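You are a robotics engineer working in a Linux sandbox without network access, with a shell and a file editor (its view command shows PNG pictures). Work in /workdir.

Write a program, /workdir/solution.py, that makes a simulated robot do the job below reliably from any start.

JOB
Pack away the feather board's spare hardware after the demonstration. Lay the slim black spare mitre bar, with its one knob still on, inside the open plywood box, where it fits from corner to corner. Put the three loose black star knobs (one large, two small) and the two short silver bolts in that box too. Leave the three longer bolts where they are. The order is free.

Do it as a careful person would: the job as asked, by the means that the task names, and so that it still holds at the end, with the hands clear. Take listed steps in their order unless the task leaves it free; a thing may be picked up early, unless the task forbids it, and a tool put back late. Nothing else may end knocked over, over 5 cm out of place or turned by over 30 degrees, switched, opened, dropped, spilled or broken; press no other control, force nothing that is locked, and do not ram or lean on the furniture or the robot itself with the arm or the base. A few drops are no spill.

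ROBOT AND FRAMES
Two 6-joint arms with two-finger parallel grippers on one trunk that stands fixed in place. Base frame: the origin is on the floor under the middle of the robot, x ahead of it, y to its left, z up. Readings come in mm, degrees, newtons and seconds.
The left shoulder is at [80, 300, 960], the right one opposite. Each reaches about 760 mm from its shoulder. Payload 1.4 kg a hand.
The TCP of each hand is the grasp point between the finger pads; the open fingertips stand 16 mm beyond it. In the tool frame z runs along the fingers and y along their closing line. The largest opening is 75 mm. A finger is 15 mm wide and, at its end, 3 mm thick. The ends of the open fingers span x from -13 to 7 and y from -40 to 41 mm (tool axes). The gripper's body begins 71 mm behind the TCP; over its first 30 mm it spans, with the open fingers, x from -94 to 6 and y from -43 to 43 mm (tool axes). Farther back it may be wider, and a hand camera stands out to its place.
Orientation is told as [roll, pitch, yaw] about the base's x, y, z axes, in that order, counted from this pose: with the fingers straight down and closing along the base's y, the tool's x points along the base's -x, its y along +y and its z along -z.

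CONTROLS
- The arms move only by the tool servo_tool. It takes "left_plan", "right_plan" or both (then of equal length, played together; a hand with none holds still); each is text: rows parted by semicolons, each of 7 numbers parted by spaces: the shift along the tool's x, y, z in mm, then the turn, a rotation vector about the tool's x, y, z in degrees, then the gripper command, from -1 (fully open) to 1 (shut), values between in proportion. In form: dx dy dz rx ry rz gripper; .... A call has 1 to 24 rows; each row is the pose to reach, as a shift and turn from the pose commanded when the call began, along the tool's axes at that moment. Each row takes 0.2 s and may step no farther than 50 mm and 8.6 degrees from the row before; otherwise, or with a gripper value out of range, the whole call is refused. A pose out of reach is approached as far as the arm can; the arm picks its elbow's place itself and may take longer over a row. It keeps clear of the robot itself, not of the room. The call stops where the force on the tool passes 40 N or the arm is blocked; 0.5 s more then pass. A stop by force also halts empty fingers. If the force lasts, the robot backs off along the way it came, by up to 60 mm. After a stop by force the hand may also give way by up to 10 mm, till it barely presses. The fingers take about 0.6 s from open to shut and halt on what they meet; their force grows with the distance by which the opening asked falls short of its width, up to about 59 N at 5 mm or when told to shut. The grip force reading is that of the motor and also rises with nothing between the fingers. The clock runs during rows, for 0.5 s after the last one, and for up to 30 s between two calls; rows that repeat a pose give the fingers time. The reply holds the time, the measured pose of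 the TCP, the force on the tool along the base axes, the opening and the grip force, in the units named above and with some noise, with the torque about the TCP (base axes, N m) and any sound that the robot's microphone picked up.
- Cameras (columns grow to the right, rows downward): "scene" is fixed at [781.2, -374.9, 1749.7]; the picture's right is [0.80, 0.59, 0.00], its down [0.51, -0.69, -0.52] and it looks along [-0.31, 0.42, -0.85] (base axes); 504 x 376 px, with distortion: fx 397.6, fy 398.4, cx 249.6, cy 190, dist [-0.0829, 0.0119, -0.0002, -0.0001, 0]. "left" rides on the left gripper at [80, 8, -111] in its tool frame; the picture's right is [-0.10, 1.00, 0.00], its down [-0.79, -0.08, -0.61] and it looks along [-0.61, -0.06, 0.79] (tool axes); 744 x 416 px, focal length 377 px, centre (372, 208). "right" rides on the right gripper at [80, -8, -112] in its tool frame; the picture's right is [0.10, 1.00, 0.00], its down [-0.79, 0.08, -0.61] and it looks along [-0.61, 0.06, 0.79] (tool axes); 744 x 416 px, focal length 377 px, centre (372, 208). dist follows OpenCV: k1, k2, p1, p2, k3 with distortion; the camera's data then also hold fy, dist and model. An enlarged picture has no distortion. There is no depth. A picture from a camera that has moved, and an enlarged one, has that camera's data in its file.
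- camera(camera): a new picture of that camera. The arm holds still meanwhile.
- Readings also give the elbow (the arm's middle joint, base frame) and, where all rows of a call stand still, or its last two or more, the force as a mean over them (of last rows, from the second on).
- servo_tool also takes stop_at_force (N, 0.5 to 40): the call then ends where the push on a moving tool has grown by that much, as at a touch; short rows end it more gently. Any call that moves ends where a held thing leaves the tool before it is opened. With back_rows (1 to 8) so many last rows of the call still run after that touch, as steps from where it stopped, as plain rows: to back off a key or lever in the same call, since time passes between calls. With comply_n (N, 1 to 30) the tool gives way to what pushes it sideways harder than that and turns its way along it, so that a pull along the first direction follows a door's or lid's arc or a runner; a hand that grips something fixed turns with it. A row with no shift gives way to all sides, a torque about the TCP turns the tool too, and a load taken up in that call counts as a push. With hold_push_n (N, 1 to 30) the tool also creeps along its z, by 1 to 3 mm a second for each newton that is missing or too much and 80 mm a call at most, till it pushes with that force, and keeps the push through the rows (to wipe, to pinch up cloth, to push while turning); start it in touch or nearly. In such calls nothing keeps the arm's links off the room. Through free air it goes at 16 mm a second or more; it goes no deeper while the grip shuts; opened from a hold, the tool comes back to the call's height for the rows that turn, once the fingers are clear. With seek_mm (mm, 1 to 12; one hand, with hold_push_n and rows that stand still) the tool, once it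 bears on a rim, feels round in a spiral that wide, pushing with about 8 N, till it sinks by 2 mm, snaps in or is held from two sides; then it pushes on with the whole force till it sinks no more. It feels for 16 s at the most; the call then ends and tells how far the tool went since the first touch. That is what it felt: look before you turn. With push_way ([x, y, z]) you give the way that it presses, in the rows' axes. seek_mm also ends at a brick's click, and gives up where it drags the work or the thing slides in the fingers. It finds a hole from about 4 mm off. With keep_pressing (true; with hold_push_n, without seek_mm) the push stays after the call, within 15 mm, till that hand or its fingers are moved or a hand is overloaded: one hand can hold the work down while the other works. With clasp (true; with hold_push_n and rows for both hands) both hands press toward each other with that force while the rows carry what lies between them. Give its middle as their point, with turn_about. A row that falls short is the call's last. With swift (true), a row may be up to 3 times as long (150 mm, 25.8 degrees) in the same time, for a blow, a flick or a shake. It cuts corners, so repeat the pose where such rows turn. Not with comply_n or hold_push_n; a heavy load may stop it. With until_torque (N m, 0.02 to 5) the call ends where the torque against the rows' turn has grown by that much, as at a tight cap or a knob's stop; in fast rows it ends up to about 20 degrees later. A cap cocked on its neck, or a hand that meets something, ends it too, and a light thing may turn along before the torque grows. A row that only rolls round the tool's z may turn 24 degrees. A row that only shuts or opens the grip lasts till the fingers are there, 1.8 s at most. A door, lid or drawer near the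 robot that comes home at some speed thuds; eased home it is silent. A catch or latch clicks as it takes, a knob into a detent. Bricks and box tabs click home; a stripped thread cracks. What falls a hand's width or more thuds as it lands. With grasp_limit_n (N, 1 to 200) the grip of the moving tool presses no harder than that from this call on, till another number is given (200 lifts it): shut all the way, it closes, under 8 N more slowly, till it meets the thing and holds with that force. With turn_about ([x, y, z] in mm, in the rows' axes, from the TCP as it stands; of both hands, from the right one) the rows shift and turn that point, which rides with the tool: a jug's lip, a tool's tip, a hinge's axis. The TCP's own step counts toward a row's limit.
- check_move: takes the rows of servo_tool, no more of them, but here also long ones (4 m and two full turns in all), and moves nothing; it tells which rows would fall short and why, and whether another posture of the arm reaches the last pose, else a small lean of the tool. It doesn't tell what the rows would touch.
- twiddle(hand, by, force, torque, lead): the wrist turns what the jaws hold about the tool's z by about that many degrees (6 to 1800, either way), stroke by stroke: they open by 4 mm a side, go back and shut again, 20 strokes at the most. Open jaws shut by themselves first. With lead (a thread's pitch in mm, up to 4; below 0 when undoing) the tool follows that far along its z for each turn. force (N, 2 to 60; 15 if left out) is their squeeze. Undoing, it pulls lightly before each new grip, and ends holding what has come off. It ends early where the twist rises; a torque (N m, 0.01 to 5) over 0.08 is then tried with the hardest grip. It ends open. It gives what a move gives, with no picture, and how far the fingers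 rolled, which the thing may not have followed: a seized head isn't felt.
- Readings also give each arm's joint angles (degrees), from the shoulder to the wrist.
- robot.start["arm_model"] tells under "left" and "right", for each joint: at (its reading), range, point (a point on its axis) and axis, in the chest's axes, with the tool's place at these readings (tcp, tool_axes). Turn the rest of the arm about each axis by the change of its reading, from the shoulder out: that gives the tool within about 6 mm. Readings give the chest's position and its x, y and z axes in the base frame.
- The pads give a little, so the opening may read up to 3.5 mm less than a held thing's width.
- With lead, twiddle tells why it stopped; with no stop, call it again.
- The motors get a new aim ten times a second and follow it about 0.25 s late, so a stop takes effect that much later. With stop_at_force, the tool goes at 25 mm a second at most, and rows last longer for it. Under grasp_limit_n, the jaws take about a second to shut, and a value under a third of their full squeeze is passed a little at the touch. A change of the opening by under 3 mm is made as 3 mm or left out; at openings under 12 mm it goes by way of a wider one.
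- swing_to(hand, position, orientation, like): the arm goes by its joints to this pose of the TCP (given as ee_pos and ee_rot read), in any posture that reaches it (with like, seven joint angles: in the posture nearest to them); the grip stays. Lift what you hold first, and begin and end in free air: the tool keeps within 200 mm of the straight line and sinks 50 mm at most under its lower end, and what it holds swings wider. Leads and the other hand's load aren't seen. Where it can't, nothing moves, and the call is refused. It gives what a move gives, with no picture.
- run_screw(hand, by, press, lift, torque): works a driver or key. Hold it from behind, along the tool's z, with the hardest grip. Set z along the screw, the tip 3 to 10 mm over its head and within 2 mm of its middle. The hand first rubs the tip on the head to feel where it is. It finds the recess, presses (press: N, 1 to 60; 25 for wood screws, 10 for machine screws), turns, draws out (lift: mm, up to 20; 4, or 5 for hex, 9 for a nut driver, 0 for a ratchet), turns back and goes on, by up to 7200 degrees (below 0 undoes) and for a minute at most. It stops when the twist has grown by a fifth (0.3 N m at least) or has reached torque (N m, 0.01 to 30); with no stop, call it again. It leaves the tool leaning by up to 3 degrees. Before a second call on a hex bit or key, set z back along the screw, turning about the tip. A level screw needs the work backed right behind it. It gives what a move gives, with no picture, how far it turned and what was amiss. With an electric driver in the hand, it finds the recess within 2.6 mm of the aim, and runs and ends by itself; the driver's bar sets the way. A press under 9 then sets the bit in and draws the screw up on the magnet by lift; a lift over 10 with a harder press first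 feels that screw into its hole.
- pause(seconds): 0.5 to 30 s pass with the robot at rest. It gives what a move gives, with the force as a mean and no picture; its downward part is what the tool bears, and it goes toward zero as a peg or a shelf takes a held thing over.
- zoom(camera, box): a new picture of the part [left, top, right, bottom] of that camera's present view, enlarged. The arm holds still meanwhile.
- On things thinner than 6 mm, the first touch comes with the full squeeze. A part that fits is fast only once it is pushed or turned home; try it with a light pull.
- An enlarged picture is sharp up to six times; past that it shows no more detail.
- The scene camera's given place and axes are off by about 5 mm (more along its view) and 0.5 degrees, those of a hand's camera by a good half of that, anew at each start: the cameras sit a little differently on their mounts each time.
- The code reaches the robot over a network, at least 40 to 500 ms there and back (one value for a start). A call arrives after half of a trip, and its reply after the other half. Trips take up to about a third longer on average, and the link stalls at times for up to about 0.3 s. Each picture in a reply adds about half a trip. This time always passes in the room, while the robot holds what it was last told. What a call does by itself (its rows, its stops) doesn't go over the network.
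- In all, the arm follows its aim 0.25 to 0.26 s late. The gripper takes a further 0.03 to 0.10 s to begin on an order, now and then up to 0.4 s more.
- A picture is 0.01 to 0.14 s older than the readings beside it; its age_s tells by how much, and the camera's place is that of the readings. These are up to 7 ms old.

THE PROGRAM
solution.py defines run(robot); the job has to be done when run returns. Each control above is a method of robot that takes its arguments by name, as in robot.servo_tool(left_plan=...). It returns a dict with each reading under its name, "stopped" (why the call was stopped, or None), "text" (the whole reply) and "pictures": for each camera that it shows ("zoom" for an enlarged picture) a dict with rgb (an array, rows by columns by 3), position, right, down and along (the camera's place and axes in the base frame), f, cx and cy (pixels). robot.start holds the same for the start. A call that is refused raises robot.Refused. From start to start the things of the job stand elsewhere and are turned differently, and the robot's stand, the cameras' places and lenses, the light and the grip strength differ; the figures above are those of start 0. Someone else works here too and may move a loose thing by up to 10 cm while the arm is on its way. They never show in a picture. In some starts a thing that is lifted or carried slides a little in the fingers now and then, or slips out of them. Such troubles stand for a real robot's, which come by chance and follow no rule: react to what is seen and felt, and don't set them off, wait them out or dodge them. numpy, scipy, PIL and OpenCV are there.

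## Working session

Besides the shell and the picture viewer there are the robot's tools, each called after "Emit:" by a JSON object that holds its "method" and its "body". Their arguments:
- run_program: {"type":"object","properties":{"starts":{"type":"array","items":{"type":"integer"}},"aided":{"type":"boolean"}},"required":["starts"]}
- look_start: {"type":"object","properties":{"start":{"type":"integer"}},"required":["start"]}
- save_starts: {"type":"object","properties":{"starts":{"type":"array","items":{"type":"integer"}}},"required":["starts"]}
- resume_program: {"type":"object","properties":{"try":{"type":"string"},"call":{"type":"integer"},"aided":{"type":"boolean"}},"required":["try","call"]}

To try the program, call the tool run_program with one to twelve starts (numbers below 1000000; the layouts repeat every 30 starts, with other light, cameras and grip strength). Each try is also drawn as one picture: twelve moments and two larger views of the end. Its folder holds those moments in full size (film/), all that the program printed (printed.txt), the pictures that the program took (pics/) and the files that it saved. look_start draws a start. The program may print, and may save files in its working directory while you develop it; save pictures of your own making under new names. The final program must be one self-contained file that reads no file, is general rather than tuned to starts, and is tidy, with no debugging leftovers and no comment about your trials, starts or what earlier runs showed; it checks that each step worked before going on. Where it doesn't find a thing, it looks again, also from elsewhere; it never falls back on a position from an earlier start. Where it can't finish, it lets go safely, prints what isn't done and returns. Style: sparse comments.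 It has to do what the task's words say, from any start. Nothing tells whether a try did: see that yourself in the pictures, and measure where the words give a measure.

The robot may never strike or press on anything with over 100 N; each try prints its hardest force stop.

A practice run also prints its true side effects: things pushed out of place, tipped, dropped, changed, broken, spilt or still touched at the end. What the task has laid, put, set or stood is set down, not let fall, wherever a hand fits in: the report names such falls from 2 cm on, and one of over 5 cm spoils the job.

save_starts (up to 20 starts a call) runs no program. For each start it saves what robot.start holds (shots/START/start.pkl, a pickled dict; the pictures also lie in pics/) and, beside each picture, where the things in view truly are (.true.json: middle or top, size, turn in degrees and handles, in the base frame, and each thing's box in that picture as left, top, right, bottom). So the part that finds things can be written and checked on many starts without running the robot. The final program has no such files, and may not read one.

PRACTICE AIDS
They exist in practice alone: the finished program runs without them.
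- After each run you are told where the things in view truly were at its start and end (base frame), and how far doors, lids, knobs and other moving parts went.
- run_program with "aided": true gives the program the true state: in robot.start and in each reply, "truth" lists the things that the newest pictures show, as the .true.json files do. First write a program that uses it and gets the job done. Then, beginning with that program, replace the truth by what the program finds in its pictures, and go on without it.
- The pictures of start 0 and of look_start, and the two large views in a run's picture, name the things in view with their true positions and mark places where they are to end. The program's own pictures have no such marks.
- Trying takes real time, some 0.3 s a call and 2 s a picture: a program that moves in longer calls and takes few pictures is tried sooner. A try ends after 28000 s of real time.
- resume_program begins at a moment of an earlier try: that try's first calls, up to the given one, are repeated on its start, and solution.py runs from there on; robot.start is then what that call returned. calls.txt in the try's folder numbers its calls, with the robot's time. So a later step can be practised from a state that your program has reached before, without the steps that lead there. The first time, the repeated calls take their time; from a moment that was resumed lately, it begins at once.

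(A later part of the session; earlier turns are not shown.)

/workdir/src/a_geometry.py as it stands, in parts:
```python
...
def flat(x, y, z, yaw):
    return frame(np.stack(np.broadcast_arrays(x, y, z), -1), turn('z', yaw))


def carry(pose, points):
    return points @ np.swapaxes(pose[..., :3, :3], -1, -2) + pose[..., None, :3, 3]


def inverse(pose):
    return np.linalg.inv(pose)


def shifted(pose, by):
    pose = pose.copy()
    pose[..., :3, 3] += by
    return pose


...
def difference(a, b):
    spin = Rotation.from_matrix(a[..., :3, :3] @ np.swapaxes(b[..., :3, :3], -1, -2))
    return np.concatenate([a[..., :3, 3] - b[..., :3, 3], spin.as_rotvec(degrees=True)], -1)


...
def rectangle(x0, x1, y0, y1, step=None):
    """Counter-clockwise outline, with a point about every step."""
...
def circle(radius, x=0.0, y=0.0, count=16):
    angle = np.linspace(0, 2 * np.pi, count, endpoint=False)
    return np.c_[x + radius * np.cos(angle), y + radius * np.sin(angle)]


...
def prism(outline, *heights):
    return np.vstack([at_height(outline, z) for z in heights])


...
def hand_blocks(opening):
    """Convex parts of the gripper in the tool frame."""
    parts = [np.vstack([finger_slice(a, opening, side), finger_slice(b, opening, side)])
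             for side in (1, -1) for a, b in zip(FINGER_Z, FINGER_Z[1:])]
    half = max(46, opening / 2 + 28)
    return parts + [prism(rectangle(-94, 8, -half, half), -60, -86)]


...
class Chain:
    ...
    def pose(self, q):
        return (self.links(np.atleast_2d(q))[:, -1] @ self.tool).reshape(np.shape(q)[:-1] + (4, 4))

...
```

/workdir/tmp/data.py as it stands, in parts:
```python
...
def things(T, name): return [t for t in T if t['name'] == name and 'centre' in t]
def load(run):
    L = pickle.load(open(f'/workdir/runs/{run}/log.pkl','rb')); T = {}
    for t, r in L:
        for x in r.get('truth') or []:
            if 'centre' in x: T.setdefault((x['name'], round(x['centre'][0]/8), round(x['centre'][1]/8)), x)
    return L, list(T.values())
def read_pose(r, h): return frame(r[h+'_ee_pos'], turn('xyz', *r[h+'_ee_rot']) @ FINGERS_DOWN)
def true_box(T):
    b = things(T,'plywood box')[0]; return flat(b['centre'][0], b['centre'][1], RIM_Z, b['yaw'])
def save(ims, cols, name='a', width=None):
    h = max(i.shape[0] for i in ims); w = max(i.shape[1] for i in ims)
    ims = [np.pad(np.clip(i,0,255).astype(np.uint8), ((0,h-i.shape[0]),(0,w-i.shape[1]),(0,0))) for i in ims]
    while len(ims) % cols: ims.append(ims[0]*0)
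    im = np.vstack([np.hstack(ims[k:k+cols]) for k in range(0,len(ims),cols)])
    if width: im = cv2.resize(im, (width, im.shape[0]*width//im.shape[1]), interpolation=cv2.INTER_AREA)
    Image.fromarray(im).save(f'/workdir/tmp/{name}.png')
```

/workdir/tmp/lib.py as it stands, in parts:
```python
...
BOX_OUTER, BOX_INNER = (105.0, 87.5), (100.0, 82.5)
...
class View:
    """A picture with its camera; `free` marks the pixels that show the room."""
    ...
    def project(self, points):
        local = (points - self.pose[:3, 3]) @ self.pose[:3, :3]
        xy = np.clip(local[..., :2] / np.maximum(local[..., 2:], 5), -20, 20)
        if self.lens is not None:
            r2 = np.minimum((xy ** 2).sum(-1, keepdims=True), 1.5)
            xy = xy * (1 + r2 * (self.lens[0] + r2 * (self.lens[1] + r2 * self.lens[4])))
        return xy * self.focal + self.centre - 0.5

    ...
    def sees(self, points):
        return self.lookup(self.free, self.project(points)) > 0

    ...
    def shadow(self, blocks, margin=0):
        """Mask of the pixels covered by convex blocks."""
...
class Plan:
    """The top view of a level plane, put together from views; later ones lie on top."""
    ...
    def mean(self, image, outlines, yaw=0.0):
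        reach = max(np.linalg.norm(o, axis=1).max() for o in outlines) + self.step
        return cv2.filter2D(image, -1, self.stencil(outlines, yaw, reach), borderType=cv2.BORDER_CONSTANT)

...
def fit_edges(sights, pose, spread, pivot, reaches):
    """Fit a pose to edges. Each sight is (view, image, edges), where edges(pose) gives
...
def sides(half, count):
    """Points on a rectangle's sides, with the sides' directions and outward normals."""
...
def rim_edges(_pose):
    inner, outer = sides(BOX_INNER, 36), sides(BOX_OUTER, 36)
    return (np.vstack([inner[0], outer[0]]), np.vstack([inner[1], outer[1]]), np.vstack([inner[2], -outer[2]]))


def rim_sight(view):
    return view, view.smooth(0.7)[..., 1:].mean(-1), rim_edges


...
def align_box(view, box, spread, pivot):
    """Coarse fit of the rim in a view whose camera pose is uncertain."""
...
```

```bash
cd /workdir; cat > tmp/t3.py <<'E'
from data import *
import time
def hand_views(run):
    L,T=load(run); last=None
    for t,r in L:
        if 'left_ee_pos' in r: last=r
        for h in ('left','right'):
            if t!='start' and h in r.get('pictures',{}):
                v=View(r['pictures'][h]); tool=read_pose(last,h)
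                v.free&=~v.shadow([carry(tool,b) for b in hand_blocks(last[h+'_opening'])],6)&1
                yield t,h,v,tool,last,T
if __name__=='__main__':
  ims=[]
  for run in ['006_start0','006_start6','006_start7','008_start1','008_start5','008_start10','008_start13','008_start15','008_start29']:
    for t,h,v,tool,last,T in hand_views(run):
        tb=true_box(T)
        vis=v.sees(carry(tb,sides(BOX_OUTER,10)[0])).mean()
        if vis<0.3: continue
        t0=time.time()
        spread=np.array([9,9,9,3,3,3.]); 
        p=align_box(v,tb,spread,tool[:3,3])
        p,share,n=fit_edges([rim_sight(v)],p,spread,tool[:3,3],(6,4,3))
        cor=tb@inverse(p)
        print(run,t[:14],'vis %.2f'%vis,tool[:3,3],difference(cor@tool,tool),round(share,2),n,'%.1fs'%(time.time()-t0))
        if share<0.8 and len(ims)<12:
            im=v.rgb.copy(); im[v.free==0]//=2
            for q in v.project(carry(p,rim_edges(p)[0])): cv2.circle(im,tuple(np.rint(q).astype(int)),1,(255,0,0),-1)
            ims.append(im)
  if ims: save(ims,3,width=1800)
E
python3 tmp/t3.py
```

```text
006_start0 left vis 0.62 [ 356.4   58.7 1060.9] [ 1.6  2.5 -1.9  2.7 -0.2 -2.6] 1.0 178 0.2s
006_start0 left vis 0.88 [ 392.7   25.8 1081.3] [ 1.3  2.  -4.4  2.9 -0.5 -2.3] 1.0 252 0.2s
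006_start0 left vis 0.78 [ 430.3   -5.9 1068.6] [  0.1   3.5 -10.2   3.6   0.2  -2.1] 1.0 230 0.2s
006_start0 left vis 0.65 [ 425.7   -2.1 1047.2] [ 1.8  2.2 -5.   2.7 -0.4 -2.5] 1.0 205 0.2s
006_start0 left vis 0.65 [ 425.7   -2.1 1047.3] [ 1.8  2.1 -4.6  2.8 -0.3 -2.5] 1.0 204 0.2s
006_start0 left vis 0.78 [ 428.8   -4.8 1058.9] [ 0.6  0.1 -5.8  3.3 -0.5 -2.3] 1.0 228 0.2s
006_start0 left vis 0.78 [ 431.5   -5.7 1007.2] [ 0.4  0.8 -5.   2.9 -0.4 -2.7] 1.0 210 0.2s
006_start0 left vis 0.72 [ 450.6  -21.4 1003.5] [-2.9  3.2 -9.9  3.3  0.2 -2.7] 1.0 217 0.2s
006_start0 left vis 0.72 [471.5 -38.4 958.5] [-0.9  1.1 -6.6  2.9 -0.4 -2.7] 1.0 205 0.2s
006_start0 left vis 0.80 [ 446.2  -16.8 1039.6] [-0.2  0.2 -0.1  2.  -1.8 -2.4] 1.0 214 0.2s
006_start0 left vis 0.70 [461.4 -29.7 975.2] [ 0.4  1.2 -5.   2.9 -0.4 -2.5] 1.0 194 0.2s
006_start0 left vis 0.65 [471.3 -38.  962.2] [ 0.3  1.5 -6.   2.9 -0.5 -2.5] 1.0 190 0.2s
006_start0 left vis 0.50 [ 497.1  168.7 1025.1] [-0.8  0.4 -3.6  2.5  0.8 -2.5] 1.0 118 0.2s
006_start0 left vis 0.38 [566.4 146.2 966.1] [ 4.8 -5.3 -8.9  2.7  0.8 -2.3] 1.0 94 0.2s
006_start0 left vis 0.42 [454.4 101.8 951.1] [ 2.1 -2.  -7.4  1.7  0.7 -3.3] 1.0 102 0.2s
006_start0 right vis 0.57 [ 331.1 -159.4 1061.5] [ 0.3 -5.9 -7.2 -3.   4.   2.6] 1.0 155 0.2s
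006_start0 right vis 0.90 [ 376.4 -140.6 1078.7] [  1.2  -5.6 -11.5  -3.4   3.8   2.5] 1.0 235 0.2s
006_start0 right vis 0.78 [ 420.8 -117.7 1061.2] [  1.6  -6.  -11.9  -3.5   3.8   2.4] 1.0 228 0.2s
006_start0 right vis 0.55 [ 424.2 -112.7 1060.1] [  0.6  -5.5 -13.   -3.2   4.    2.5] 1.0 227 0.2s
006_start0 right vis 0.68 [ 422.1 -115.8 1054.1] [  3.1  -7.8 -12.4  -3.7   3.7   2.1] 0.91 179 0.2s
006_start0 right vis 0.72 [ 418.9 -114.4 1061.8] [  2.5  -5.3 -15.9  -4.    3.7   2.3] 1.0 230 0.2s
006_start0 right vis 0.80 [ 420.5 -116.6 1004.4] [  1.5  -6.8 -11.2  -3.2   3.9   2.5] 0.99 194 0.2s
006_start0 right vis 0.68 [ 466.2  -93.7 1000.1] [  1.9  -7.  -12.   -3.4   3.9   2.4] 1.0 195 0.2s
006_start0 right vis 0.70 [467.2 -92.  959.2] [  2.5  -8.2 -13.   -3.3   3.9   2.4] 1.0 185 0.2s
006_start0 right vis 0.78 [ 419.9 -115.6 1056.4] [  2.5  -7.6 -12.8  -3.4   3.9   2.2] 1.0 228 0.2s
006_start0 right vis 0.42 [ 388.8 -222.4  961.6] [-2.6 -5.4 -4.  -2.   4.   1.8] 1.0 74 0.2s
006_start0 right vis 0.33 [ 393.4 -334.7  997.4] [-2.6  7.8 -6.7 -0.6  3.9  1.7] 1.0 73 0.2s
006_start6 left vis 0.65 [ 364.3  104.1 1061.1] [-1.1  0.4  0.3  0.6  1.1 -0.2] 1.0 186 0.2s
006_start6 left vis 0.90 [ 401.8   74.7 1079.3] [-0.7  1.  -2.2  0.7  0.9 -0.3] 1.0 260 0.2s
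006_start6 left vis 0.75 [ 445.8   45.1 1062.3] [-0.3  1.5 -2.3  0.9  1.  -0.3] 1.0 223 0.2s
006_start6 left vis 0.75 [ 444.6   45.5 1049.7] [-0.1  1.5 -3.7  0.8  1.2 -0.3] 1.0 210 0.2s
006_start6 left vis 0.62 [ 443.5   45.9 1062.2] [-3.9 -0.7 -2.3  1.   0.7 -0.4] 0.92 159 0.2s
006_start6 left vis 0.72 [ 446.2   48.6 1061.2] [-0.3  1.5 -4.   1.   1.  -0.3] 1.0 217 0.1s
006_start6 left vis 0.75 [ 443.6   48.  1004.8] [ 0.2  1.9 -2.3  0.7  1.  -0.2] 1.0 206 0.2s
006_start6 left vis 0.62 [ 488.3   18.4 1002.4] [ 0.3  2.7 -3.   0.8  1.  -0.3] 1.0 192 0.2s
006_start6 left vis 0.65 [487.   20.1 952.7] [-37.9  -0.6  -4.4   0.8   1.4  -0.6] 0.92 171 0.2s
006_start6 left vis 0.78 [ 443.    48.  1061.4] [-57.1  -7.8  -3.1   0.8   1.   -0.3] 1.0 256 0.2s
006_start6 left vis 0.65 [482.6  19.6 977.5] [-20.3  -9.7  -2.    0.7   5.3  -0.3] 0.6 116 0.2s
006_start6 left vis 0.65 [486.1  17.1 964.6] [-28.5  -9.6  -1.9   0.9   4.4  -0.2] 0.55 110 0.2s
006_start6 left vis 0.45 [ 497.   219.9 1029.8] [-51.1 -15.8 -12.4  -1.8   2.1  -1.6] 0.96 131 0.2s
006_start6 left vis 0.33 [569.2 194.7 967.3] [-23.8 -14.5  -7.4  -1.1   4.5  -4.8] 0.98 78 0.2s
006_start6 left vis 0.33 [456.3 149.  949.2] [-45.  -14.5  -9.   -1.6   4.6  -3.1] 1.0 44 0.2s
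006_start6 right vis 0.57 [ 359.  -112.4 1060.4] [-38.5 -17.9 -15.    0.1   2.8   4.4] 0.97 143 0.2s
006_start6 right vis 0.88 [ 398.5  -88.3 1079.1] [-56.  -12.7  -4.7  -2.9   1.1   1.6] 1.0 197 0.2s
006_start6 right vis 0.80 [ 444.6  -60.8 1062.8] [-54.5 -11.2  -5.2  -2.8   1.4   1.8] 0.71 175 0.2s
006_start6 right vis 0.55 [ 443.3  -60.1 1052. ] [-25.1 -14.   -2.   -2.1   5.9   2.6] 0.6 148 0.2s
006_start6 right vis 0.70 [ 443.4  -61.7 1059.6] [-28.3 -16.6  -9.1  -0.8   4.    3. ] 0.7 174 0.2s
006_start6 right vis 0.72 [ 442.2  -58.6 1061.8] [-50.7 -11.6  -7.2  -2.7   1.8   1.9] 0.75 190 0.2s
006_start6 right vis 0.80 [ 441.8  -59.6 1004.5] [-14.8 -15.5 -11.6  -0.2   4.    7. ] 0.69 93 0.2s
006_start6 right vis 0.70 [ 485.5  -35.5 1001.5] [-56.2 -10.2  -5.3  -2.8   1.4   1.8] 0.69 157 0.2s
006_start6 right vis 0.70 [484.  -36.4 951.4] [-25.2 -10.7  -9.3  -2.6   0.1   1.4] 0.31 36 0.2s
006_start6 right vis 0.80 [ 444.5  -60.9 1061.9] [-50.1 -12.1  -6.1  -2.4   2.    2. ] 0.71 175 0.2s
006_start7 left vis 0.62 [ 376.3  131.4 1060.2] [-4.7 -5.1  7.  -2.3  0.2  2.1] 1.0 186 0.2s
006_start7 left vis 0.90 [ 418.3  106.5 1080.4] [-4.8 -2.5  6.8 -2.4  0.4  1.9] 1.0 261 0.2s
006_start7 left vis 0.75 [ 466.5   80.2 1062.7] [-4.1 -1.7  6.8 -2.4  0.5  1.9] 1.0 218 0.2s
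006_start7 left vis 0.68 [ 464.    80.4 1051.7] [-5.3 -1.6  5.1 -2.6  0.7  1.9] 1.0 209 0.2s
006_start7 left vis 0.60 [ 463.6   80.1 1058.3] [-4.  -2.2  7.7 -2.3  0.4  1.7] 1.0 177 0.2s
006_start7 left vis 0.72 [ 463.9   82.8 1062.5] [-5.6 -0.4  6.7 -2.5  0.6  1.4] 1.0 202 0.2s
006_start7 left vis 0.85 [ 462.5   82.1 1002.7] [-3.3 -0.7  5.6 -2.5  0.4  2.1] 1.0 231 0.2s
006_start7 left vis 0.70 [ 507.3   56.5 1003.3] [-3.6  0.5  6.  -2.4  0.5  1.9] 1.0 198 0.2s
006_start7 left vis 0.70 [504.5  58.3 953.1] [-3.5  0.6  5.  -2.5  0.5  1.9] 1.0 209 0.2s
006_start7 left vis 0.78 [ 465.2   80.5 1062.3] [-4.1 -1.5  6.5 -2.4  0.5  1.9] 1.0 219 0.2s
006_start7 left vis 0.68 [507.   58.  979.3] [-4.6 -0.5  6.1 -2.6  0.4  1.6] 1.0 189 0.2s
006_start7 left vis 0.65 [506.2  57.6 963.9] [-3.9 -0.1  5.9 -2.5  0.5  1.7] 1.0 197 0.2s
006_start7 left vis 0.47 [ 536.6  244.6 1034.9] [ 3.7 -1.3  4.  -3.4  0.1  1.2] 1.0 145 0.2s
006_start7 left vis 0.47 [ 552.   244.4 1012.8] [ 6.9 -2.8  2.5 -3.6  0.3  0.8] 1.0 135 0.2s
006_start7 left vis 0.30 [506.9 206.5 959.8] [-2.1 -0.9  5.9 -2.5 -0.6  2.7] 1.0 91 0.2s
006_start7 right vis 0.60 [ 383.6  -77.8 1061.5] [ 0.1  4.3  1.1  0.4 -0.8  1.5] 1.0 181 0.2s
006_start7 right vis 0.88 [ 427.4  -50.6 1078.3] [-0.3  4.6  0.9  0.4 -0.9  1.6] 1.0 255 0.2s
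006_start7 right vis 0.88 [ 436.8  -43.1 1075.8] [-0.8  5.2  1.   0.3 -0.8  1.7] 1.0 242 0.2s
006_start7 right vis 0.80 [ 442.2  -38.2 1070.2] [-1.   5.4  1.3  0.1 -0.9  1.7] 1.0 237 0.1s
006_start7 right vis 0.82 [ 447.5  -38.4 1067.6] [ 0.3  3.9  1.   0.3 -0.8  1.4] 1.0 237 0.2s
006_start7 right vis 0.72 [ 469.1  -21.6 1050. ] [-0.3  2.9  0.9  0.  -0.9  1.5] 1.0 208 0.2s
006_start7 right vis 0.75 [ 468.8  -22.1 1004. ] [ 1.1  4.3  0.2  0.4 -0.8  1.5] 1.0 218 0.2s
006_start7 right vis 0.75 [ 469.5  -21.1 1008.9] [ 1.   4.1  0.4  0.3 -0.8  1.5] 1.0 219 0.2s
006_start7 right vis 0.72 [481.9 -13.2 987.6] [ 0.9  4.5 -0.5  0.4 -0.7  1.6] 1.0 216 0.2s
006_start7 right vis 0.72 [479.5 -14.9 991.6] [ 1.3  4.8 -0.1  0.3 -0.7  1.6] 1.0 212 0.2s
006_start7 right vis 0.30 [ 436.4 -118.8  964.9] [ 3.3  3.1 -1.   0.8 -0.4  1.5] 1.0 75 0.2s
008_start1 left:survey vis 0.68 [ 338.9  301.  1079.9] [-5.3  2.6  1.4 -0.4 -1.   2.9] 1.0 173 0.2s
008_start1 left:survey vis 0.42 [ 437.7  282.1 1131.7] [ 1.2 -1.3 -3.6 -1.1 -0.6  2.7] 1.0 103 0.2s
008_start1 left:survey vis 0.62 [ 332.4  190.  1078.9] [-5.3  2.7  2.1 -0.4 -0.8  3. ] 1.0 190 0.2s
008_start1 left:box vis 0.85 [ 367.9   75.4 1101.5] [-4.6  2.1  1.4 -0.8 -0.5  3. ] 1.0 244 0.2s
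008_start1 left:box vis 0.62 [ 456.4   10.5 1014.5] [-4.7  1.5  1.1 -0.7 -0.3  2.9] 1.0 193 0.2s
008_start1 left:spare mit vis 0.47 [ 499.5  195.8 1032.2] [-1.1 -0.5 -0.4 -1.1 -0.2  2.3] 1.0 147 0.2s
008_start1 left:short hex vis 0.60 [433.1 163.8 981.4] [-5.1  1.7  1.5 -0.6 -0.5  2.8] 1.0 166 0.2s
008_start1 right:survey vis 0.80 [ 338.4 -301.2 1079.9] [ 3.3 -1.1 -1.7 -0.2  1.   3.2] 1.0 249 0.2s
008_start1 right:survey vis 0.45 [ 438.5 -281.6 1131.1] [-0.7 -1.3 -0.9 -1.3  0.8  2.9] 0.87 125 0.2s
008_start1 right:survey vis 0.53 [ 331.6 -189.8 1078.4] [-1.2 -1.7  1.  -1.5  0.4  2.6] 1.0 135 0.2s
008_start1 right:box vis 0.85 [ 358.6 -117.3 1099.4] [ 2.8 -3.3 -2.6 -1.7  0.6  3.1] 0.99 232 0.2s
008_start1 right:box vis 0.65 [ 451.6  -60.7 1010.5] [ 2.9 -2.8 -3.5 -1.6  0.6  3.3] 1.0 196 0.2s
008_start1 right:short he vis 0.65 [ 421.5 -180.2  956. ] [ 3.8 -3.2 -2.  -1.   1.   3.2] 1.0 158 0.2s
008_start5 left:survey vis 0.70 [ 337.7  298.2 1079.9] [-2.7 -0.2  2.9  0.3 -2.9  0.6] 1.0 196 0.2s
008_start5 left:survey vis 0.45 [ 434.1  282.1 1129.2] [ 4.6 -0.6  2.1 -0.3 -2.1  0.3] 1.0 114 0.2s
008_start5 left:survey vis 0.60 [ 335.7  190.3 1081.4] [-3.2 -3.9  2.6 -0.2 -2.8  0.7] 1.0 180 0.1s
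008_start5 left:box vis 0.85 [ 371.7   79.8 1102.6] [-4.6 -6.4  2.5 -0.6 -2.6  0.8] 1.0 246 0.2s
008_start5 left:box vis 0.62 [ 456.5   15.4 1011.3] [-4.3 -5.6  1.3 -0.6 -2.5  0.6] 0.95 181 0.2s
008_start5 left:spare mit vis 0.45 [ 500.   196.7 1031.4] [ 2.4 -5.2  1.  -0.4 -2.  -0.1] 1.0 145 0.1s
008_start5 left:short hex vis 0.60 [430.9 164.2 980. ] [-3.3 -3.8  2.2 -0.2 -2.7  0.5] 1.0 190 0.2s
008_start5 right:survey vis 0.80 [ 339.1 -298.8 1079.7] [-1.9  0.4 -0.1  2.1  1.9  1.3] 1.0 256 0.2s
008_start5 right:survey vis 0.45 [ 437.7 -280.4 1129.8] [ 1.  -1.9 -1.4  1.4  2.4  2. ] 0.89 132 0.2s
008_start5 right:survey vis 0.50 [ 333.2 -188.3 1077.7] [-0.8  2.3 -3.7  0.7  2.5  1.1] 0.99 127 0.2s
008_start5 right:box vis 0.85 [ 366.2 -110.6 1100.2] [-1.5 -5.4 -3.9  0.1  2.6  1.5] 1.0 233 0.2s
008_start5 right:box vis 0.65 [ 458.   -51.8 1013.9] [-0.2 -8.  -5.4  0.1  2.7  1.6] 1.0 195 0.2s
008_start5 right:short he vis 0.68 [ 419.8 -179.4  957.8] [ 6.5  0.9 -9.9  2.3  3.6  2.7] 1.0 141 0.2s
008_start10 left:survey vis 0.80 [ 339.   302.8 1080.7] [-0.5  2.1 -1.1  1.2  0.8 -2.2] 1.0 243 0.2s
008_start10 left:survey vis 0.68 [ 439.5  279.5 1130.7] [ 0.3  1.3 -2.8  1.6  0.9 -1.9] 1.0 198 0.2s
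008_start10 left:survey vis 0.40 [ 331.9  190.4 1079.2] [-0.2 -1.8 -3.3  2.1 -0.  -1.7] 1.0 103 0.2s
008_start10 left:box vis 0.82 [ 454.6   37.3 1101.2] [ 1.9  3.1 -3.4  2.4 -0.2 -1.8] 1.0 236 0.2s
008_start10 left:box vis 0.68 [ 547.3  -24.1 1013.2] [ 0.4  1.8 -5.   2.7 -0.2 -1.7] 1.0 195 0.2s
008_start10 left:spare mit vis 0.55 [ 552.9  153.7 1032.3] [ 0.1 -0.5 -3.3  2.1  0.6 -2.1] 1.0 145 0.2s
008_start10 left:large sta vis 0.35 [597.4 214.3 981.4] [ 1.7 -2.1 -3.1  1.9  0.9 -2.3] 1.0 107 0.2s
008_start10 left:short hex vis 0.62 [485.5 116.2 973.7] [ 4.9  0.3 -5.5  1.4  1.1 -2.9] 1.0 121 0.2s
008_start10 right:survey vis 0.90 [ 337.2 -302.9 1079.6] [-4.5  0.6  1.6 -1.6 -0.2  1.7] 1.0 253 0.2s
008_start10 right:survey vis 0.85 [ 438.9 -281.6 1131.4] [-4.7  0.2  1.2 -2.  -0.1  1.3] 1.0 282 0.2s
008_start10 right:box vis 0.80 [ 439.6 -131.5 1102. ] [-2.8  0.1  0.3 -2.3 -0.9  1.3] 1.0 241 0.2s
008_start10 right:box vis 0.62 [ 543.6  -84.4 1017.3] [-3.2  0.3 -0.8 -2.4 -0.8  1.4] 1.0 185 0.2s
008_start10 right:short he vis 0.45 [ 470.9 -223.4  958.6] [-2.7 -0.2 -0.4 -1.7 -0.1  1.8] 1.0 130 0.2s
008_start13 left:survey vis 0.95 [ 339.6  299.6 1079.9] [-1.2  1.6 -1.6  1.8  1.1 -6.9] 1.0 270 0.2s
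008_start13 left:survey vis 0.57 [ 439.5  281.2 1130. ] [-0.3  2.7 -2.6  3.5  1.1 -6.2] 1.0 207 0.2s
008_start13 left:survey vis 0.38 [ 332.6  189.  1079.4] [  7.9 -11.6  -9.5   2.9   0.4  -6.5] 1.0 80 0.2s
008_start13 left:box vis 0.80 [ 398.6  120.2 1101.2] [ 2.7  1.9 -3.2  3.5 -0.3 -6.5] 1.0 237 0.1s
008_start13 left:box vis 0.62 [ 493.    68.5 1009.4] [ 1.8  1.5 -4.3  3.5 -0.2 -6.7] 1.0 184 0.1s
008_start13 left:spare mit vis 0.40 [ 497.7  239.8 1030.6] [ 0.1  0.8 -3.7  2.6  0.9 -6.8] 1.0 116 0.1s
008_start13 left:short hex vis 0.57 [435.9 210.7 975.9] [ 0.7  2.1 -3.5  2.5  0.7 -6.9] 1.0 150 0.1s
008_start13 right:survey vis 0.75 [ 338.2 -300.  1078.4] [-1.8 -2.  -9.  -0.5  3.8  0.8] 1.0 214 0.2s
008_start13 right:survey vis 0.53 [ 439.9 -281.  1131.5] [ -3.3  -3.3 -11.5  -1.    3.8   0.6] 1.0 163 0.1s
008_start13 right:survey vis 0.50 [ 331.7 -189.3 1079. ] [-2.9 -8.5 -6.8 -2.4  3.1  0.7] 1.0 137 0.2s
008_start13 right:box vis 0.80 [ 408.7  -59.8 1104. ] [  1.8 -11.6 -13.1  -3.2   2.7   0.6] 1.0 233 0.2s
008_start13 right:box vis 0.62 [ 499.6    6.7 1013.4] [ -2.3 -14.5 -23.6  -3.9   3.8   0.7] 1.0 200 0.2s
008_start13 right:short he vis 0.35 [ 421.2 -131.9  956.5] [-3.8 -9.6 -8.6 -2.6  2.6 -0. ] 1.0 42 0.1s
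008_start15 left:survey vis 0.75 [ 339.5  299.2 1079.6] [-1.9 -0.4 -1.1  1.1  0.3 -1.5] 1.0 220 0.2s
008_start15 left:survey vis 0.38 [ 439.   282.4 1131. ] [ 8.1 -4.6 -5.5  1.5  1.2 -1.3] 1.0 110 0.2s
008_start15 left:survey vis 0.60 [ 331.6  189.5 1079.7] [ 2.1  1.5 -4.   1.2  0.6 -2. ] 1.0 161 0.2s
008_start15 left:box vis 0.80 [ 324.9  130.5 1099.5] [-2.8  1.  -2.6  2.  -0.5 -1.2] 1.0 231 0.2s
008_start15 left:box vis 0.60 [ 417.5   69.9 1010.3] [-4.  -0.2 -3.5  2.2 -0.4 -1.4] 0.98 178 0.2s
008_start15 left:spare mit vis 0.42 [ 445.8  240.7 1031. ] [ 3.6 -2.6 -1.6  1.5  1.2 -2.1] 1.0 119 0.2s
008_start15 left:short hex vis 0.57 [383.  210.9 977.5] [-2.4  0.2 -1.   1.7  0.2 -1.4] 1.0 161 0.2s
008_start15 right:survey vis 0.53 [ 339.6 -299.9 1081.4] [-2.7 -1.1  0.4  1.9 -1.6 -0.2] 1.0 162 0.2s
008_start15 right:survey vis 0.38 [ 437.2 -281.2 1130.6] [-0.2 -2.4 -1.5  1.9 -1.1  0.3] 0.94 96 0.2s
008_start15 right:survey vis 0.68 [ 333.5 -189.7 1080. ] [-3.2  1.   1.3  1.7 -0.9 -0.4] 1.0 198 0.2s
008_start15 right:box vis 0.85 [ 334.7  -73.5 1100.2] [-3.1  2.5 -0.3  1.6 -0.3 -0.2] 1.0 248 0.2s
008_start15 right:box vis 0.68 [ 419.    -2.5 1011.5] [-2.1  1.4 -1.7  1.5 -0.2  0.1] 1.0 200 0.2s
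008_start15 right:small fo vis 0.38 [ 374.2 -184.5  954.9] [-1.5 -0.4  0.4  1.9 -0.8 -0.3] 1.0 125 0.2s
008_start15 right:short he vis 0.57 [ 375.2 -131.6  959.8] [-1.5  0.7 -0.1  1.8 -0.6 -0.3] 1.0 173 0.2s
008_start29 left:survey vis 0.88 [ 339.9  299.8 1078.4] [-4.6 -3.2  7.2  1.6 -0.4 -2.4] 1.0 237 0.2s
008_start29 left:survey vis 1.00 [ 438.9  280.  1130.8] [-6.4 -3.   6.1  2.  -0.3 -1.9] 1.0 288 0.2s
008_start29 left:box vis 0.90 [ 479.2  109.7 1102.3] [-5.9 -1.1  5.1  2.  -1.2 -1.8] 1.0 253 0.2s
008_start29 left:box vis 0.72 [ 580.6   61.7 1014.8] [-6.9 -0.9  3.3  2.4 -1.  -1.5] 1.0 203 0.2s
008_start29 left:spare mit vis 0.65 [ 550.3  237.  1034.5] [-5.8 -5.4  5.6  2.  -0.4 -2.3] 0.98 200 0.2s
008_start29 left:large sta vis 0.33 [593.7 308.3 982. ] [  0.  -11.6   1.9   2.2  -0.1  -1.8] 1.0 103 0.2s
008_start29 left:short hex vis 0.65 [481.6 207.9 977.3] [-4.9 -3.   6.1  1.7 -0.5 -2.3] 0.99 161 0.2s
008_start29 right:survey vis 0.95 [ 337.8 -302.3 1079.7] [-0.6 -3.1 -0.2  0.1  0.3 -3.5] 0.96 241 0.2s
008_start29 right:survey vis 0.85 [ 436.3 -282.  1131. ] [ 3.5 -0.7 -2.8  1.   0.3 -3.2] 0.92 205 0.2s
008_start29 right:box vis 0.80 [ 486.8  -53.8 1103.6] [ 4.3  1.7 -6.   0.9  1.  -3.1] 1.0 236 0.2s
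008_start29 right:box vis 0.70 [ 580.8    2.1 1013.4] [ 4.5  2.  -6.4  1.3  1.2 -2.8] 1.0 211 0.2s
008_start29 right:small fo vis 0.35 [ 614.6 -211.2  964.9] [10.3  1.6 -4.8  1.3  1.4 -1.7] 0.65 70 0.2s
```

```bash
cd /workdir; cat > tmp/views.py <<'E'
from data import *
from t3 import hand_views
import os
RUNS=['008_start1','008_start5','008_start10','008_start13','008_start15','008_start29']
def calibrated(run):
    """views with (nearly) true camera poses"""
    f=f'/workdir/tmp/cal_{run}.pkl'
    L,T=load(run); tb=true_box(T); out=[]
    v=View(L[0][1]['pictures']['scene'])
    p,_,_=fit_edges([rim_sight(v)],tb,np.array([10,10,10,.5,.5,.5]),v.pose[:3,3],(6,4,3,2)); cor=tb@inverse(p)
    for t,r in L:
        if t.startswith('scene'):
            v=View(r['pictures'].get('zoom') or r['pictures']['scene']); v.pose=cor@v.pose; out.append((t,v,None))
    H=list(hand_views(run)); ch={h:Chain(L[0][1]['arm_model'][h],np.array(L[0][1]['chest position'])) for h in('left','right')}
    for side in ('left','right'):
        obs=[]
        for t,h,v,tool,last,_ in H:
            if h!=side or v.sees(carry(tb,sides(BOX_OUTER,10)[0])).mean()<0.55: continue
            sp=np.array([9,9,9,3,3,3.]); p=align_box(v,tb,sp,tool[:3,3]); p,share,n=fit_edges([rim_sight(v)],p,sp,tool[:3,3],(6,4,3))
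            if share>.9: obs.append((np.array(last[h+'_joint angles'])[ch[h].joints],tb@inverse(p)@tool))
        def res(x): return np.r_[np.concatenate([difference(shifted(ch[side].pose(q+x[:6]),x[6:]),m)/[2,2,2,.3,.3,.3] for q,m in obs]),x[:6]/2,x[6:]/3]
        x=least_squares(res,np.zeros(9)).x
        for t,h,v,tool,last,_ in H:
            if h==side:
                true=shifted(ch[h].pose(np.array(last[h+'_joint angles'])[ch[h].joints]+x[:6]),x[6:])
                v.pose=true@inverse(tool)@v.pose; out.append((t,v,true))
    return out,T
def wire(im,v,blocks,scale=1,off=(0,0),col=(0,255,0)):
    for b in blocks:
        n=len(b)//2
        for i,j in [(k,(k+1)%n) for k in range(n)]+[(n+k,n+(k+1)%n) for k in range(n)]+([(k,n+k) for k in range(n)] if n<9 else []):
            seg=np.linspace(b[i],b[j],8)
            if ((seg-v.pose[:3,3])@v.pose[:3,2]).min()<10: continue
            q=(v.project(seg)+.5-off)*scale-.5
            cv2.polylines(im,[np.rint(q*16).astype(np.int32)],False,col,1,cv2.LINE_AA,4)
def gam(rgb,g=.55): return (255*(rgb/255.)**g).astype(np.uint8)
if __name__=='__main__':
    pickle.dump({r:calibrated(r) for r in RUNS},open('/workdir/tmp/cal.pkl','wb'))
E
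python3 tmp/views.py; cat > tmp/t4.py <<'E'
from views import *
C=pickle.load(open('tmp/cal.pkl','rb'))
model=[prism(rectangle(-8,262,-22,22),870,998),prism(circle(27),998,1029),prism(circle(27,254),998,1029),prism(rectangle(55,150,-15,15),998,1068),
 prism(rectangle(10,262,-50,-22),870,998)]
ims=[]
for run,tags in (('008_start29',['right:survey','right:small fo']),('008_start1',['right:survey']),('008_start10',['right:survey'])):
    V,T=C[run]; k=things(T,'tall board far knob')[0]['centre']; B=flat(k[0],k[1],0,0)
    for t,v,tool in V:
        if any(t.startswith(x) for x in tags) and len(ims)<6 and v.sees(np.array([[k[0]+50,k[1],950.]]))[0]:
            im=gam(v.rgb); wire(im,v,[carry(B,b) for b in model]); ims.append(im[::-1,::-1].copy())
save(ims,2)
E
python3 tmp/t4.py
```

```text
(no output)
```

View /workdir/tmp/a.png

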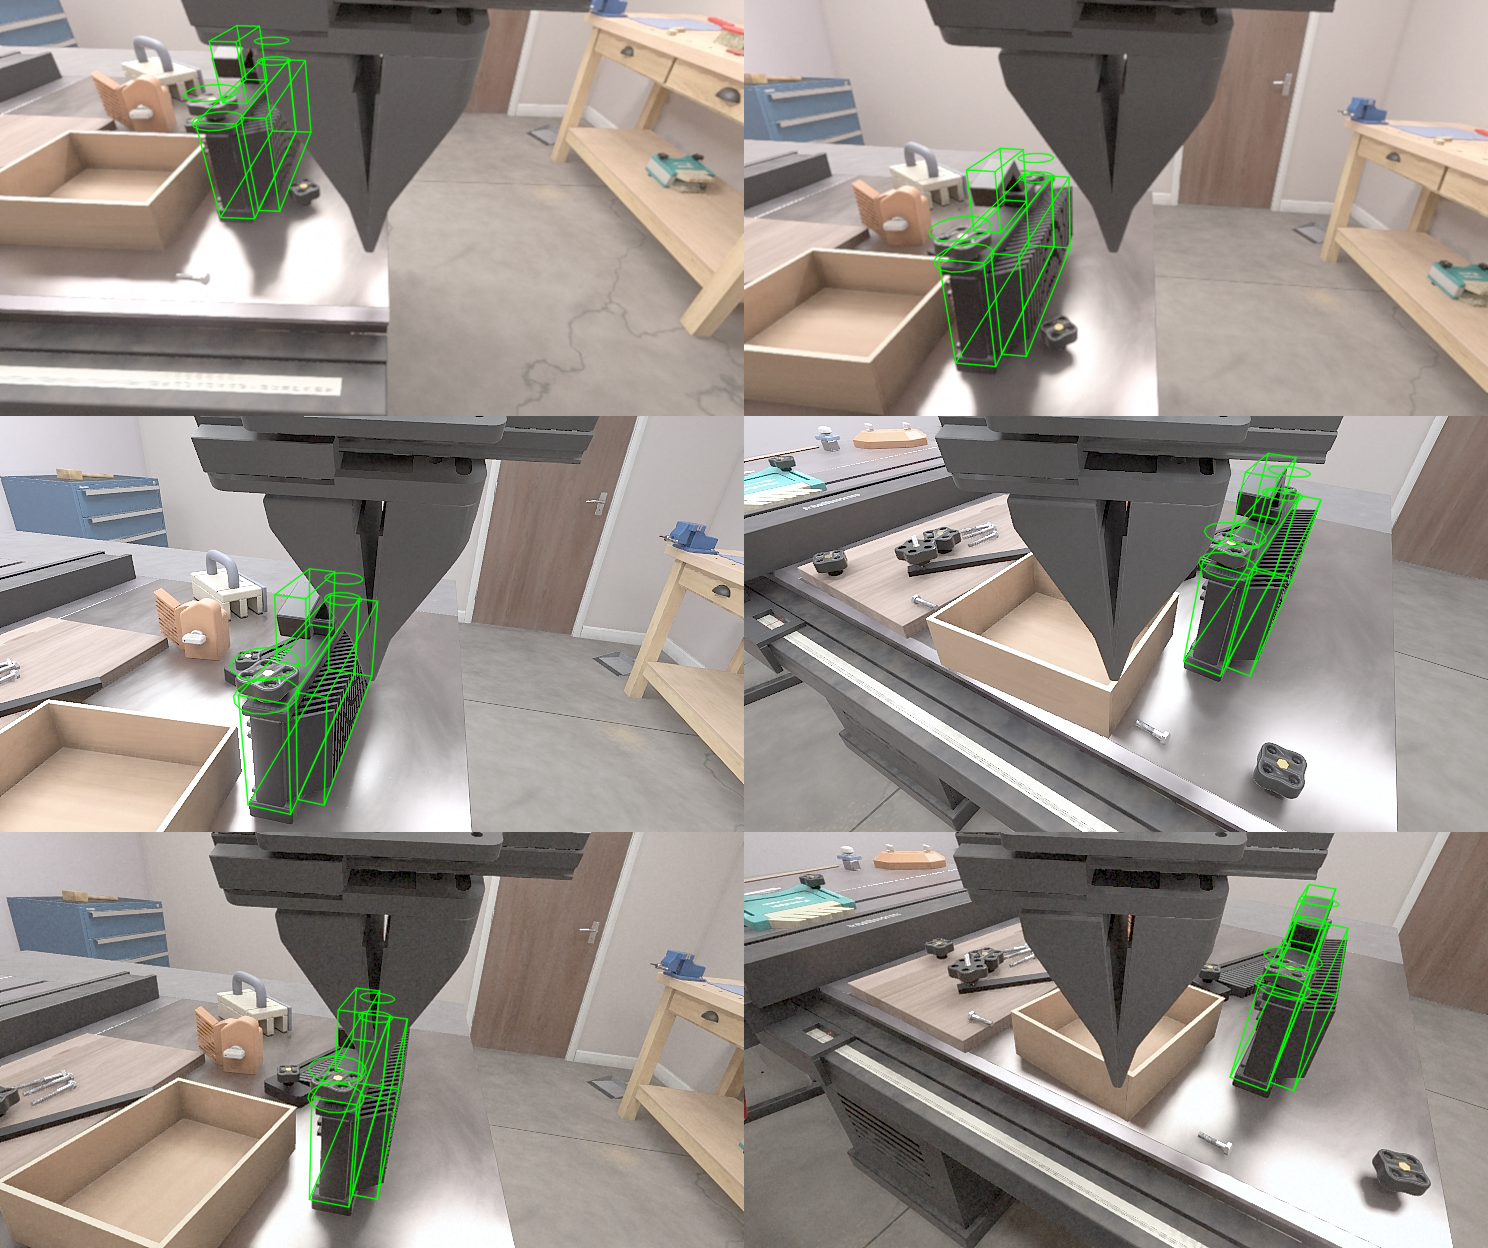

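```bash
cd /workdir; cat > tmp/t5.py <<'E'
from views import *
C=pickle.load(open('tmp/cal.pkl','rb'))
def gridded(im,area,step,every=20):
    im=im.copy()
    for x in range(int(np.ceil(area[0]/every))*every,int(area[1]),every):
        c=int((x-area[0])/step); im[::3,c]=(0,255,0) if x else (255,0,0); cv2.putText(im,str(x),(c+1,10),0,.33,(255,255,0))
    for y in range(int(np.ceil(area[2]/every))*every,int(area[3]),every):
        c=int((y-area[2])/step); im[c,::3]=(0,255,0) if y else (255,0,0); cv2.putText(im,str(y),(0,c-1),0,.33,(255,255,0))
    return im
if __name__=='__main__':
  ims=[]
  for run,z in (('008_start29',998),('008_start29',1050),('008_start10',998),('008_start10',1022),('008_start1',998),('008_start15',998)):
    V,T=C[run]; k=things(T,'tall board far knob')[0]['centre']
    vs=[v for t,v,_ in V if t.startswith('scene')]
    print(run,vs[0].pose[:3,3]-[k[0],k[1],0])
    a=np.array([-50,300,-90,70]); p=Plan(vs,z,a+[k[0],k[0],k[1],k[1]],.4)
    ims.append(gridded(gam(np.clip(p.rgb,0,255),.5),a,.4))
  save(ims,2)
E
python3 tmp/t5.py
```

```text
008_start29 [ 411.9  185.  1747.2]
008_start29 [ 411.9  185.  1747.2]
008_start10 [ 103.   728.1 1700.4]
008_start10 [ 103.   728.1 1700.4]
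008_start1 [ 862.4   97.8 1706.4]
008_start15 [ -22.5 -399.2 1686.3]
```

View /workdir/tmp/a.png

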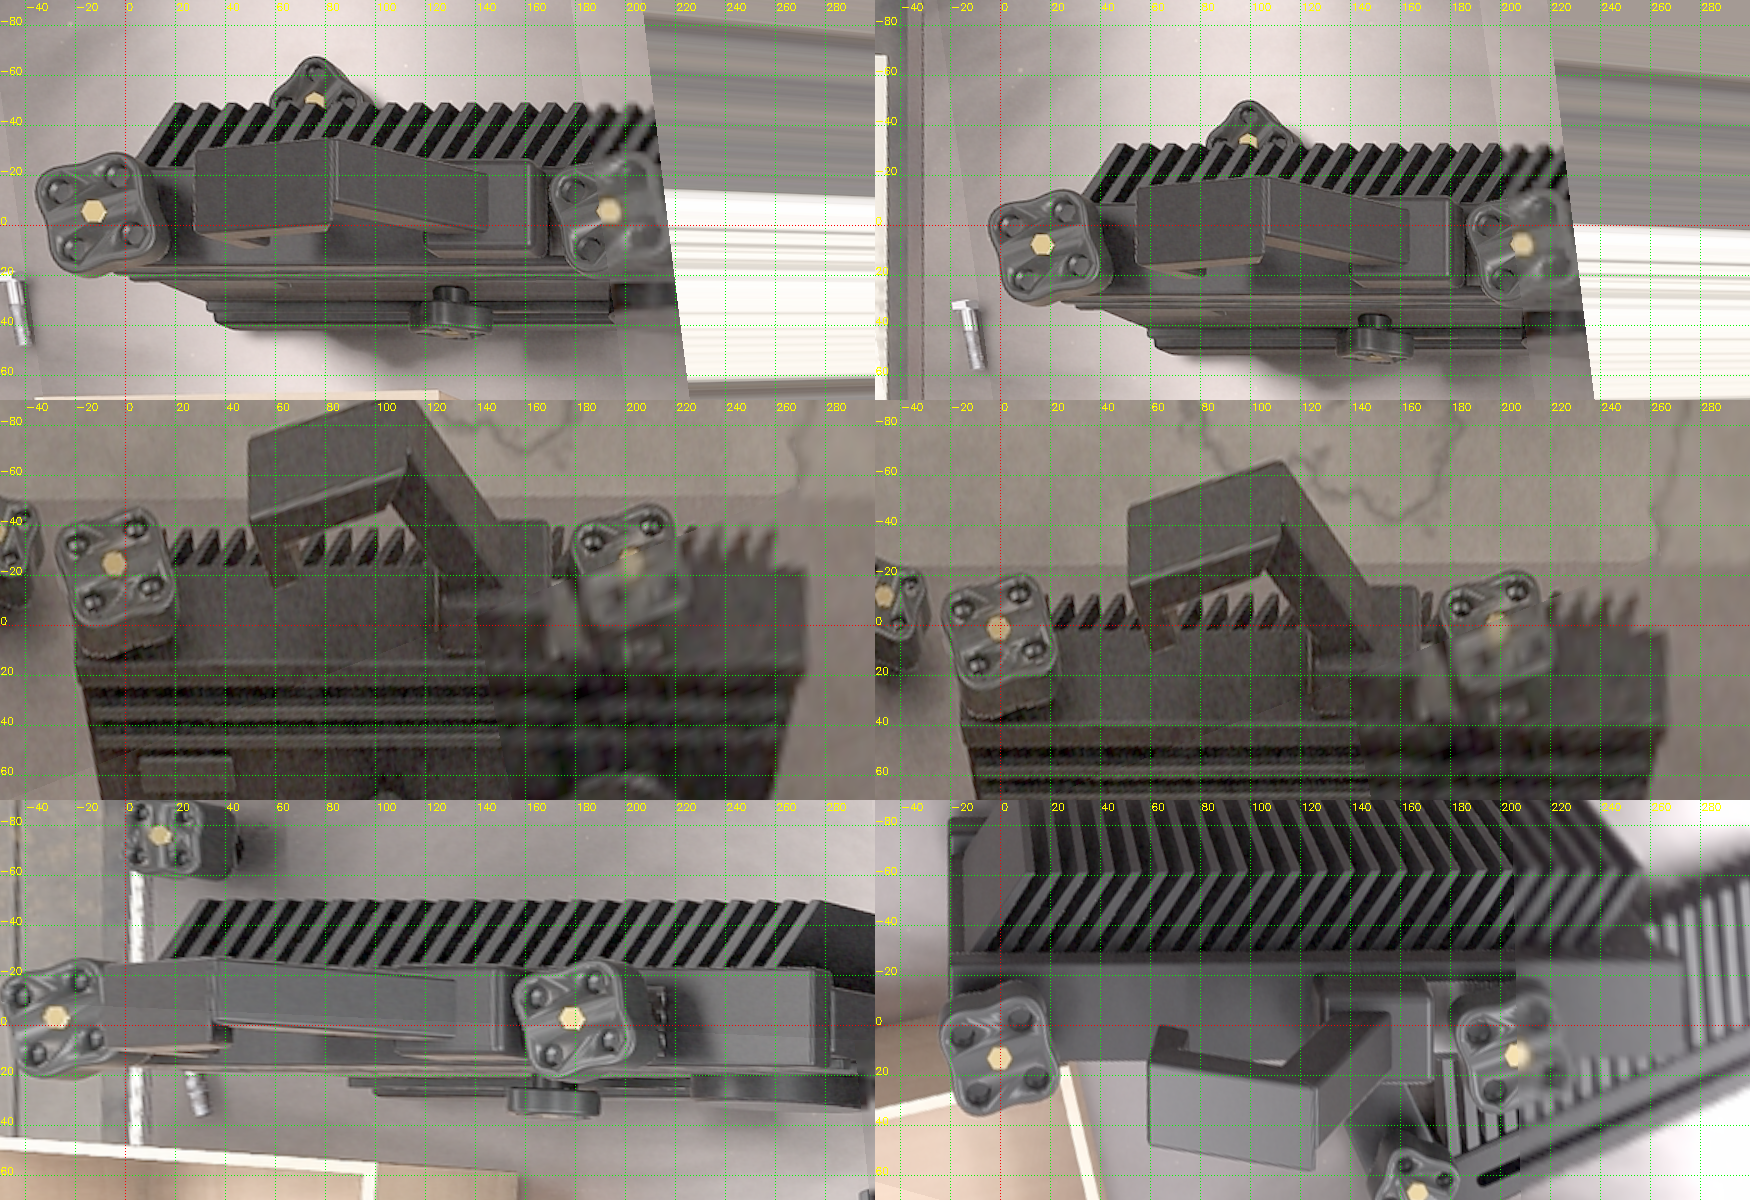

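```bash
cd /workdir
cat > tmp/t6.py <<'E'
from views import *
from t5 import gridded
C=pickle.load(open('tmp/cal.pkl','rb'))
ims=[]
for run in ('008_start1','008_start10','008_start13'):
    V,T=C[run]
    for name,tag,z in (('large star knob','left:large',920),('threaded star knob','left:spare',931),('small four-lobed knob','left:small',917),('small four-lobed knob','right:small',897),('short hex bolt','left:short',894),('short hex bolt','right:short',874)):
        vs=[v for t,v,_ in V if t.startswith(tag)]
        if not vs: ims.append(np.zeros((9,9,3))); continue
        k=min(things(T,name),key=lambda t:np.linalg.norm(t['centre']-vs[0].pose[:3,3]))
        a=np.array([-36,36,-36,36]); p=Plan(vs[:1],z,a+np.repeat(k['centre'][:2],2),.24)
        im=gridded(gam(np.clip(p.rgb,0,255),.6),a,.24,10); cv2.putText(im,str(k['yaw']),(250,290),0,.5,(255,255,0)); ims.append(im)
save(ims,6)
E
python3 tmp/t6.py
```

```text
(no output)
```

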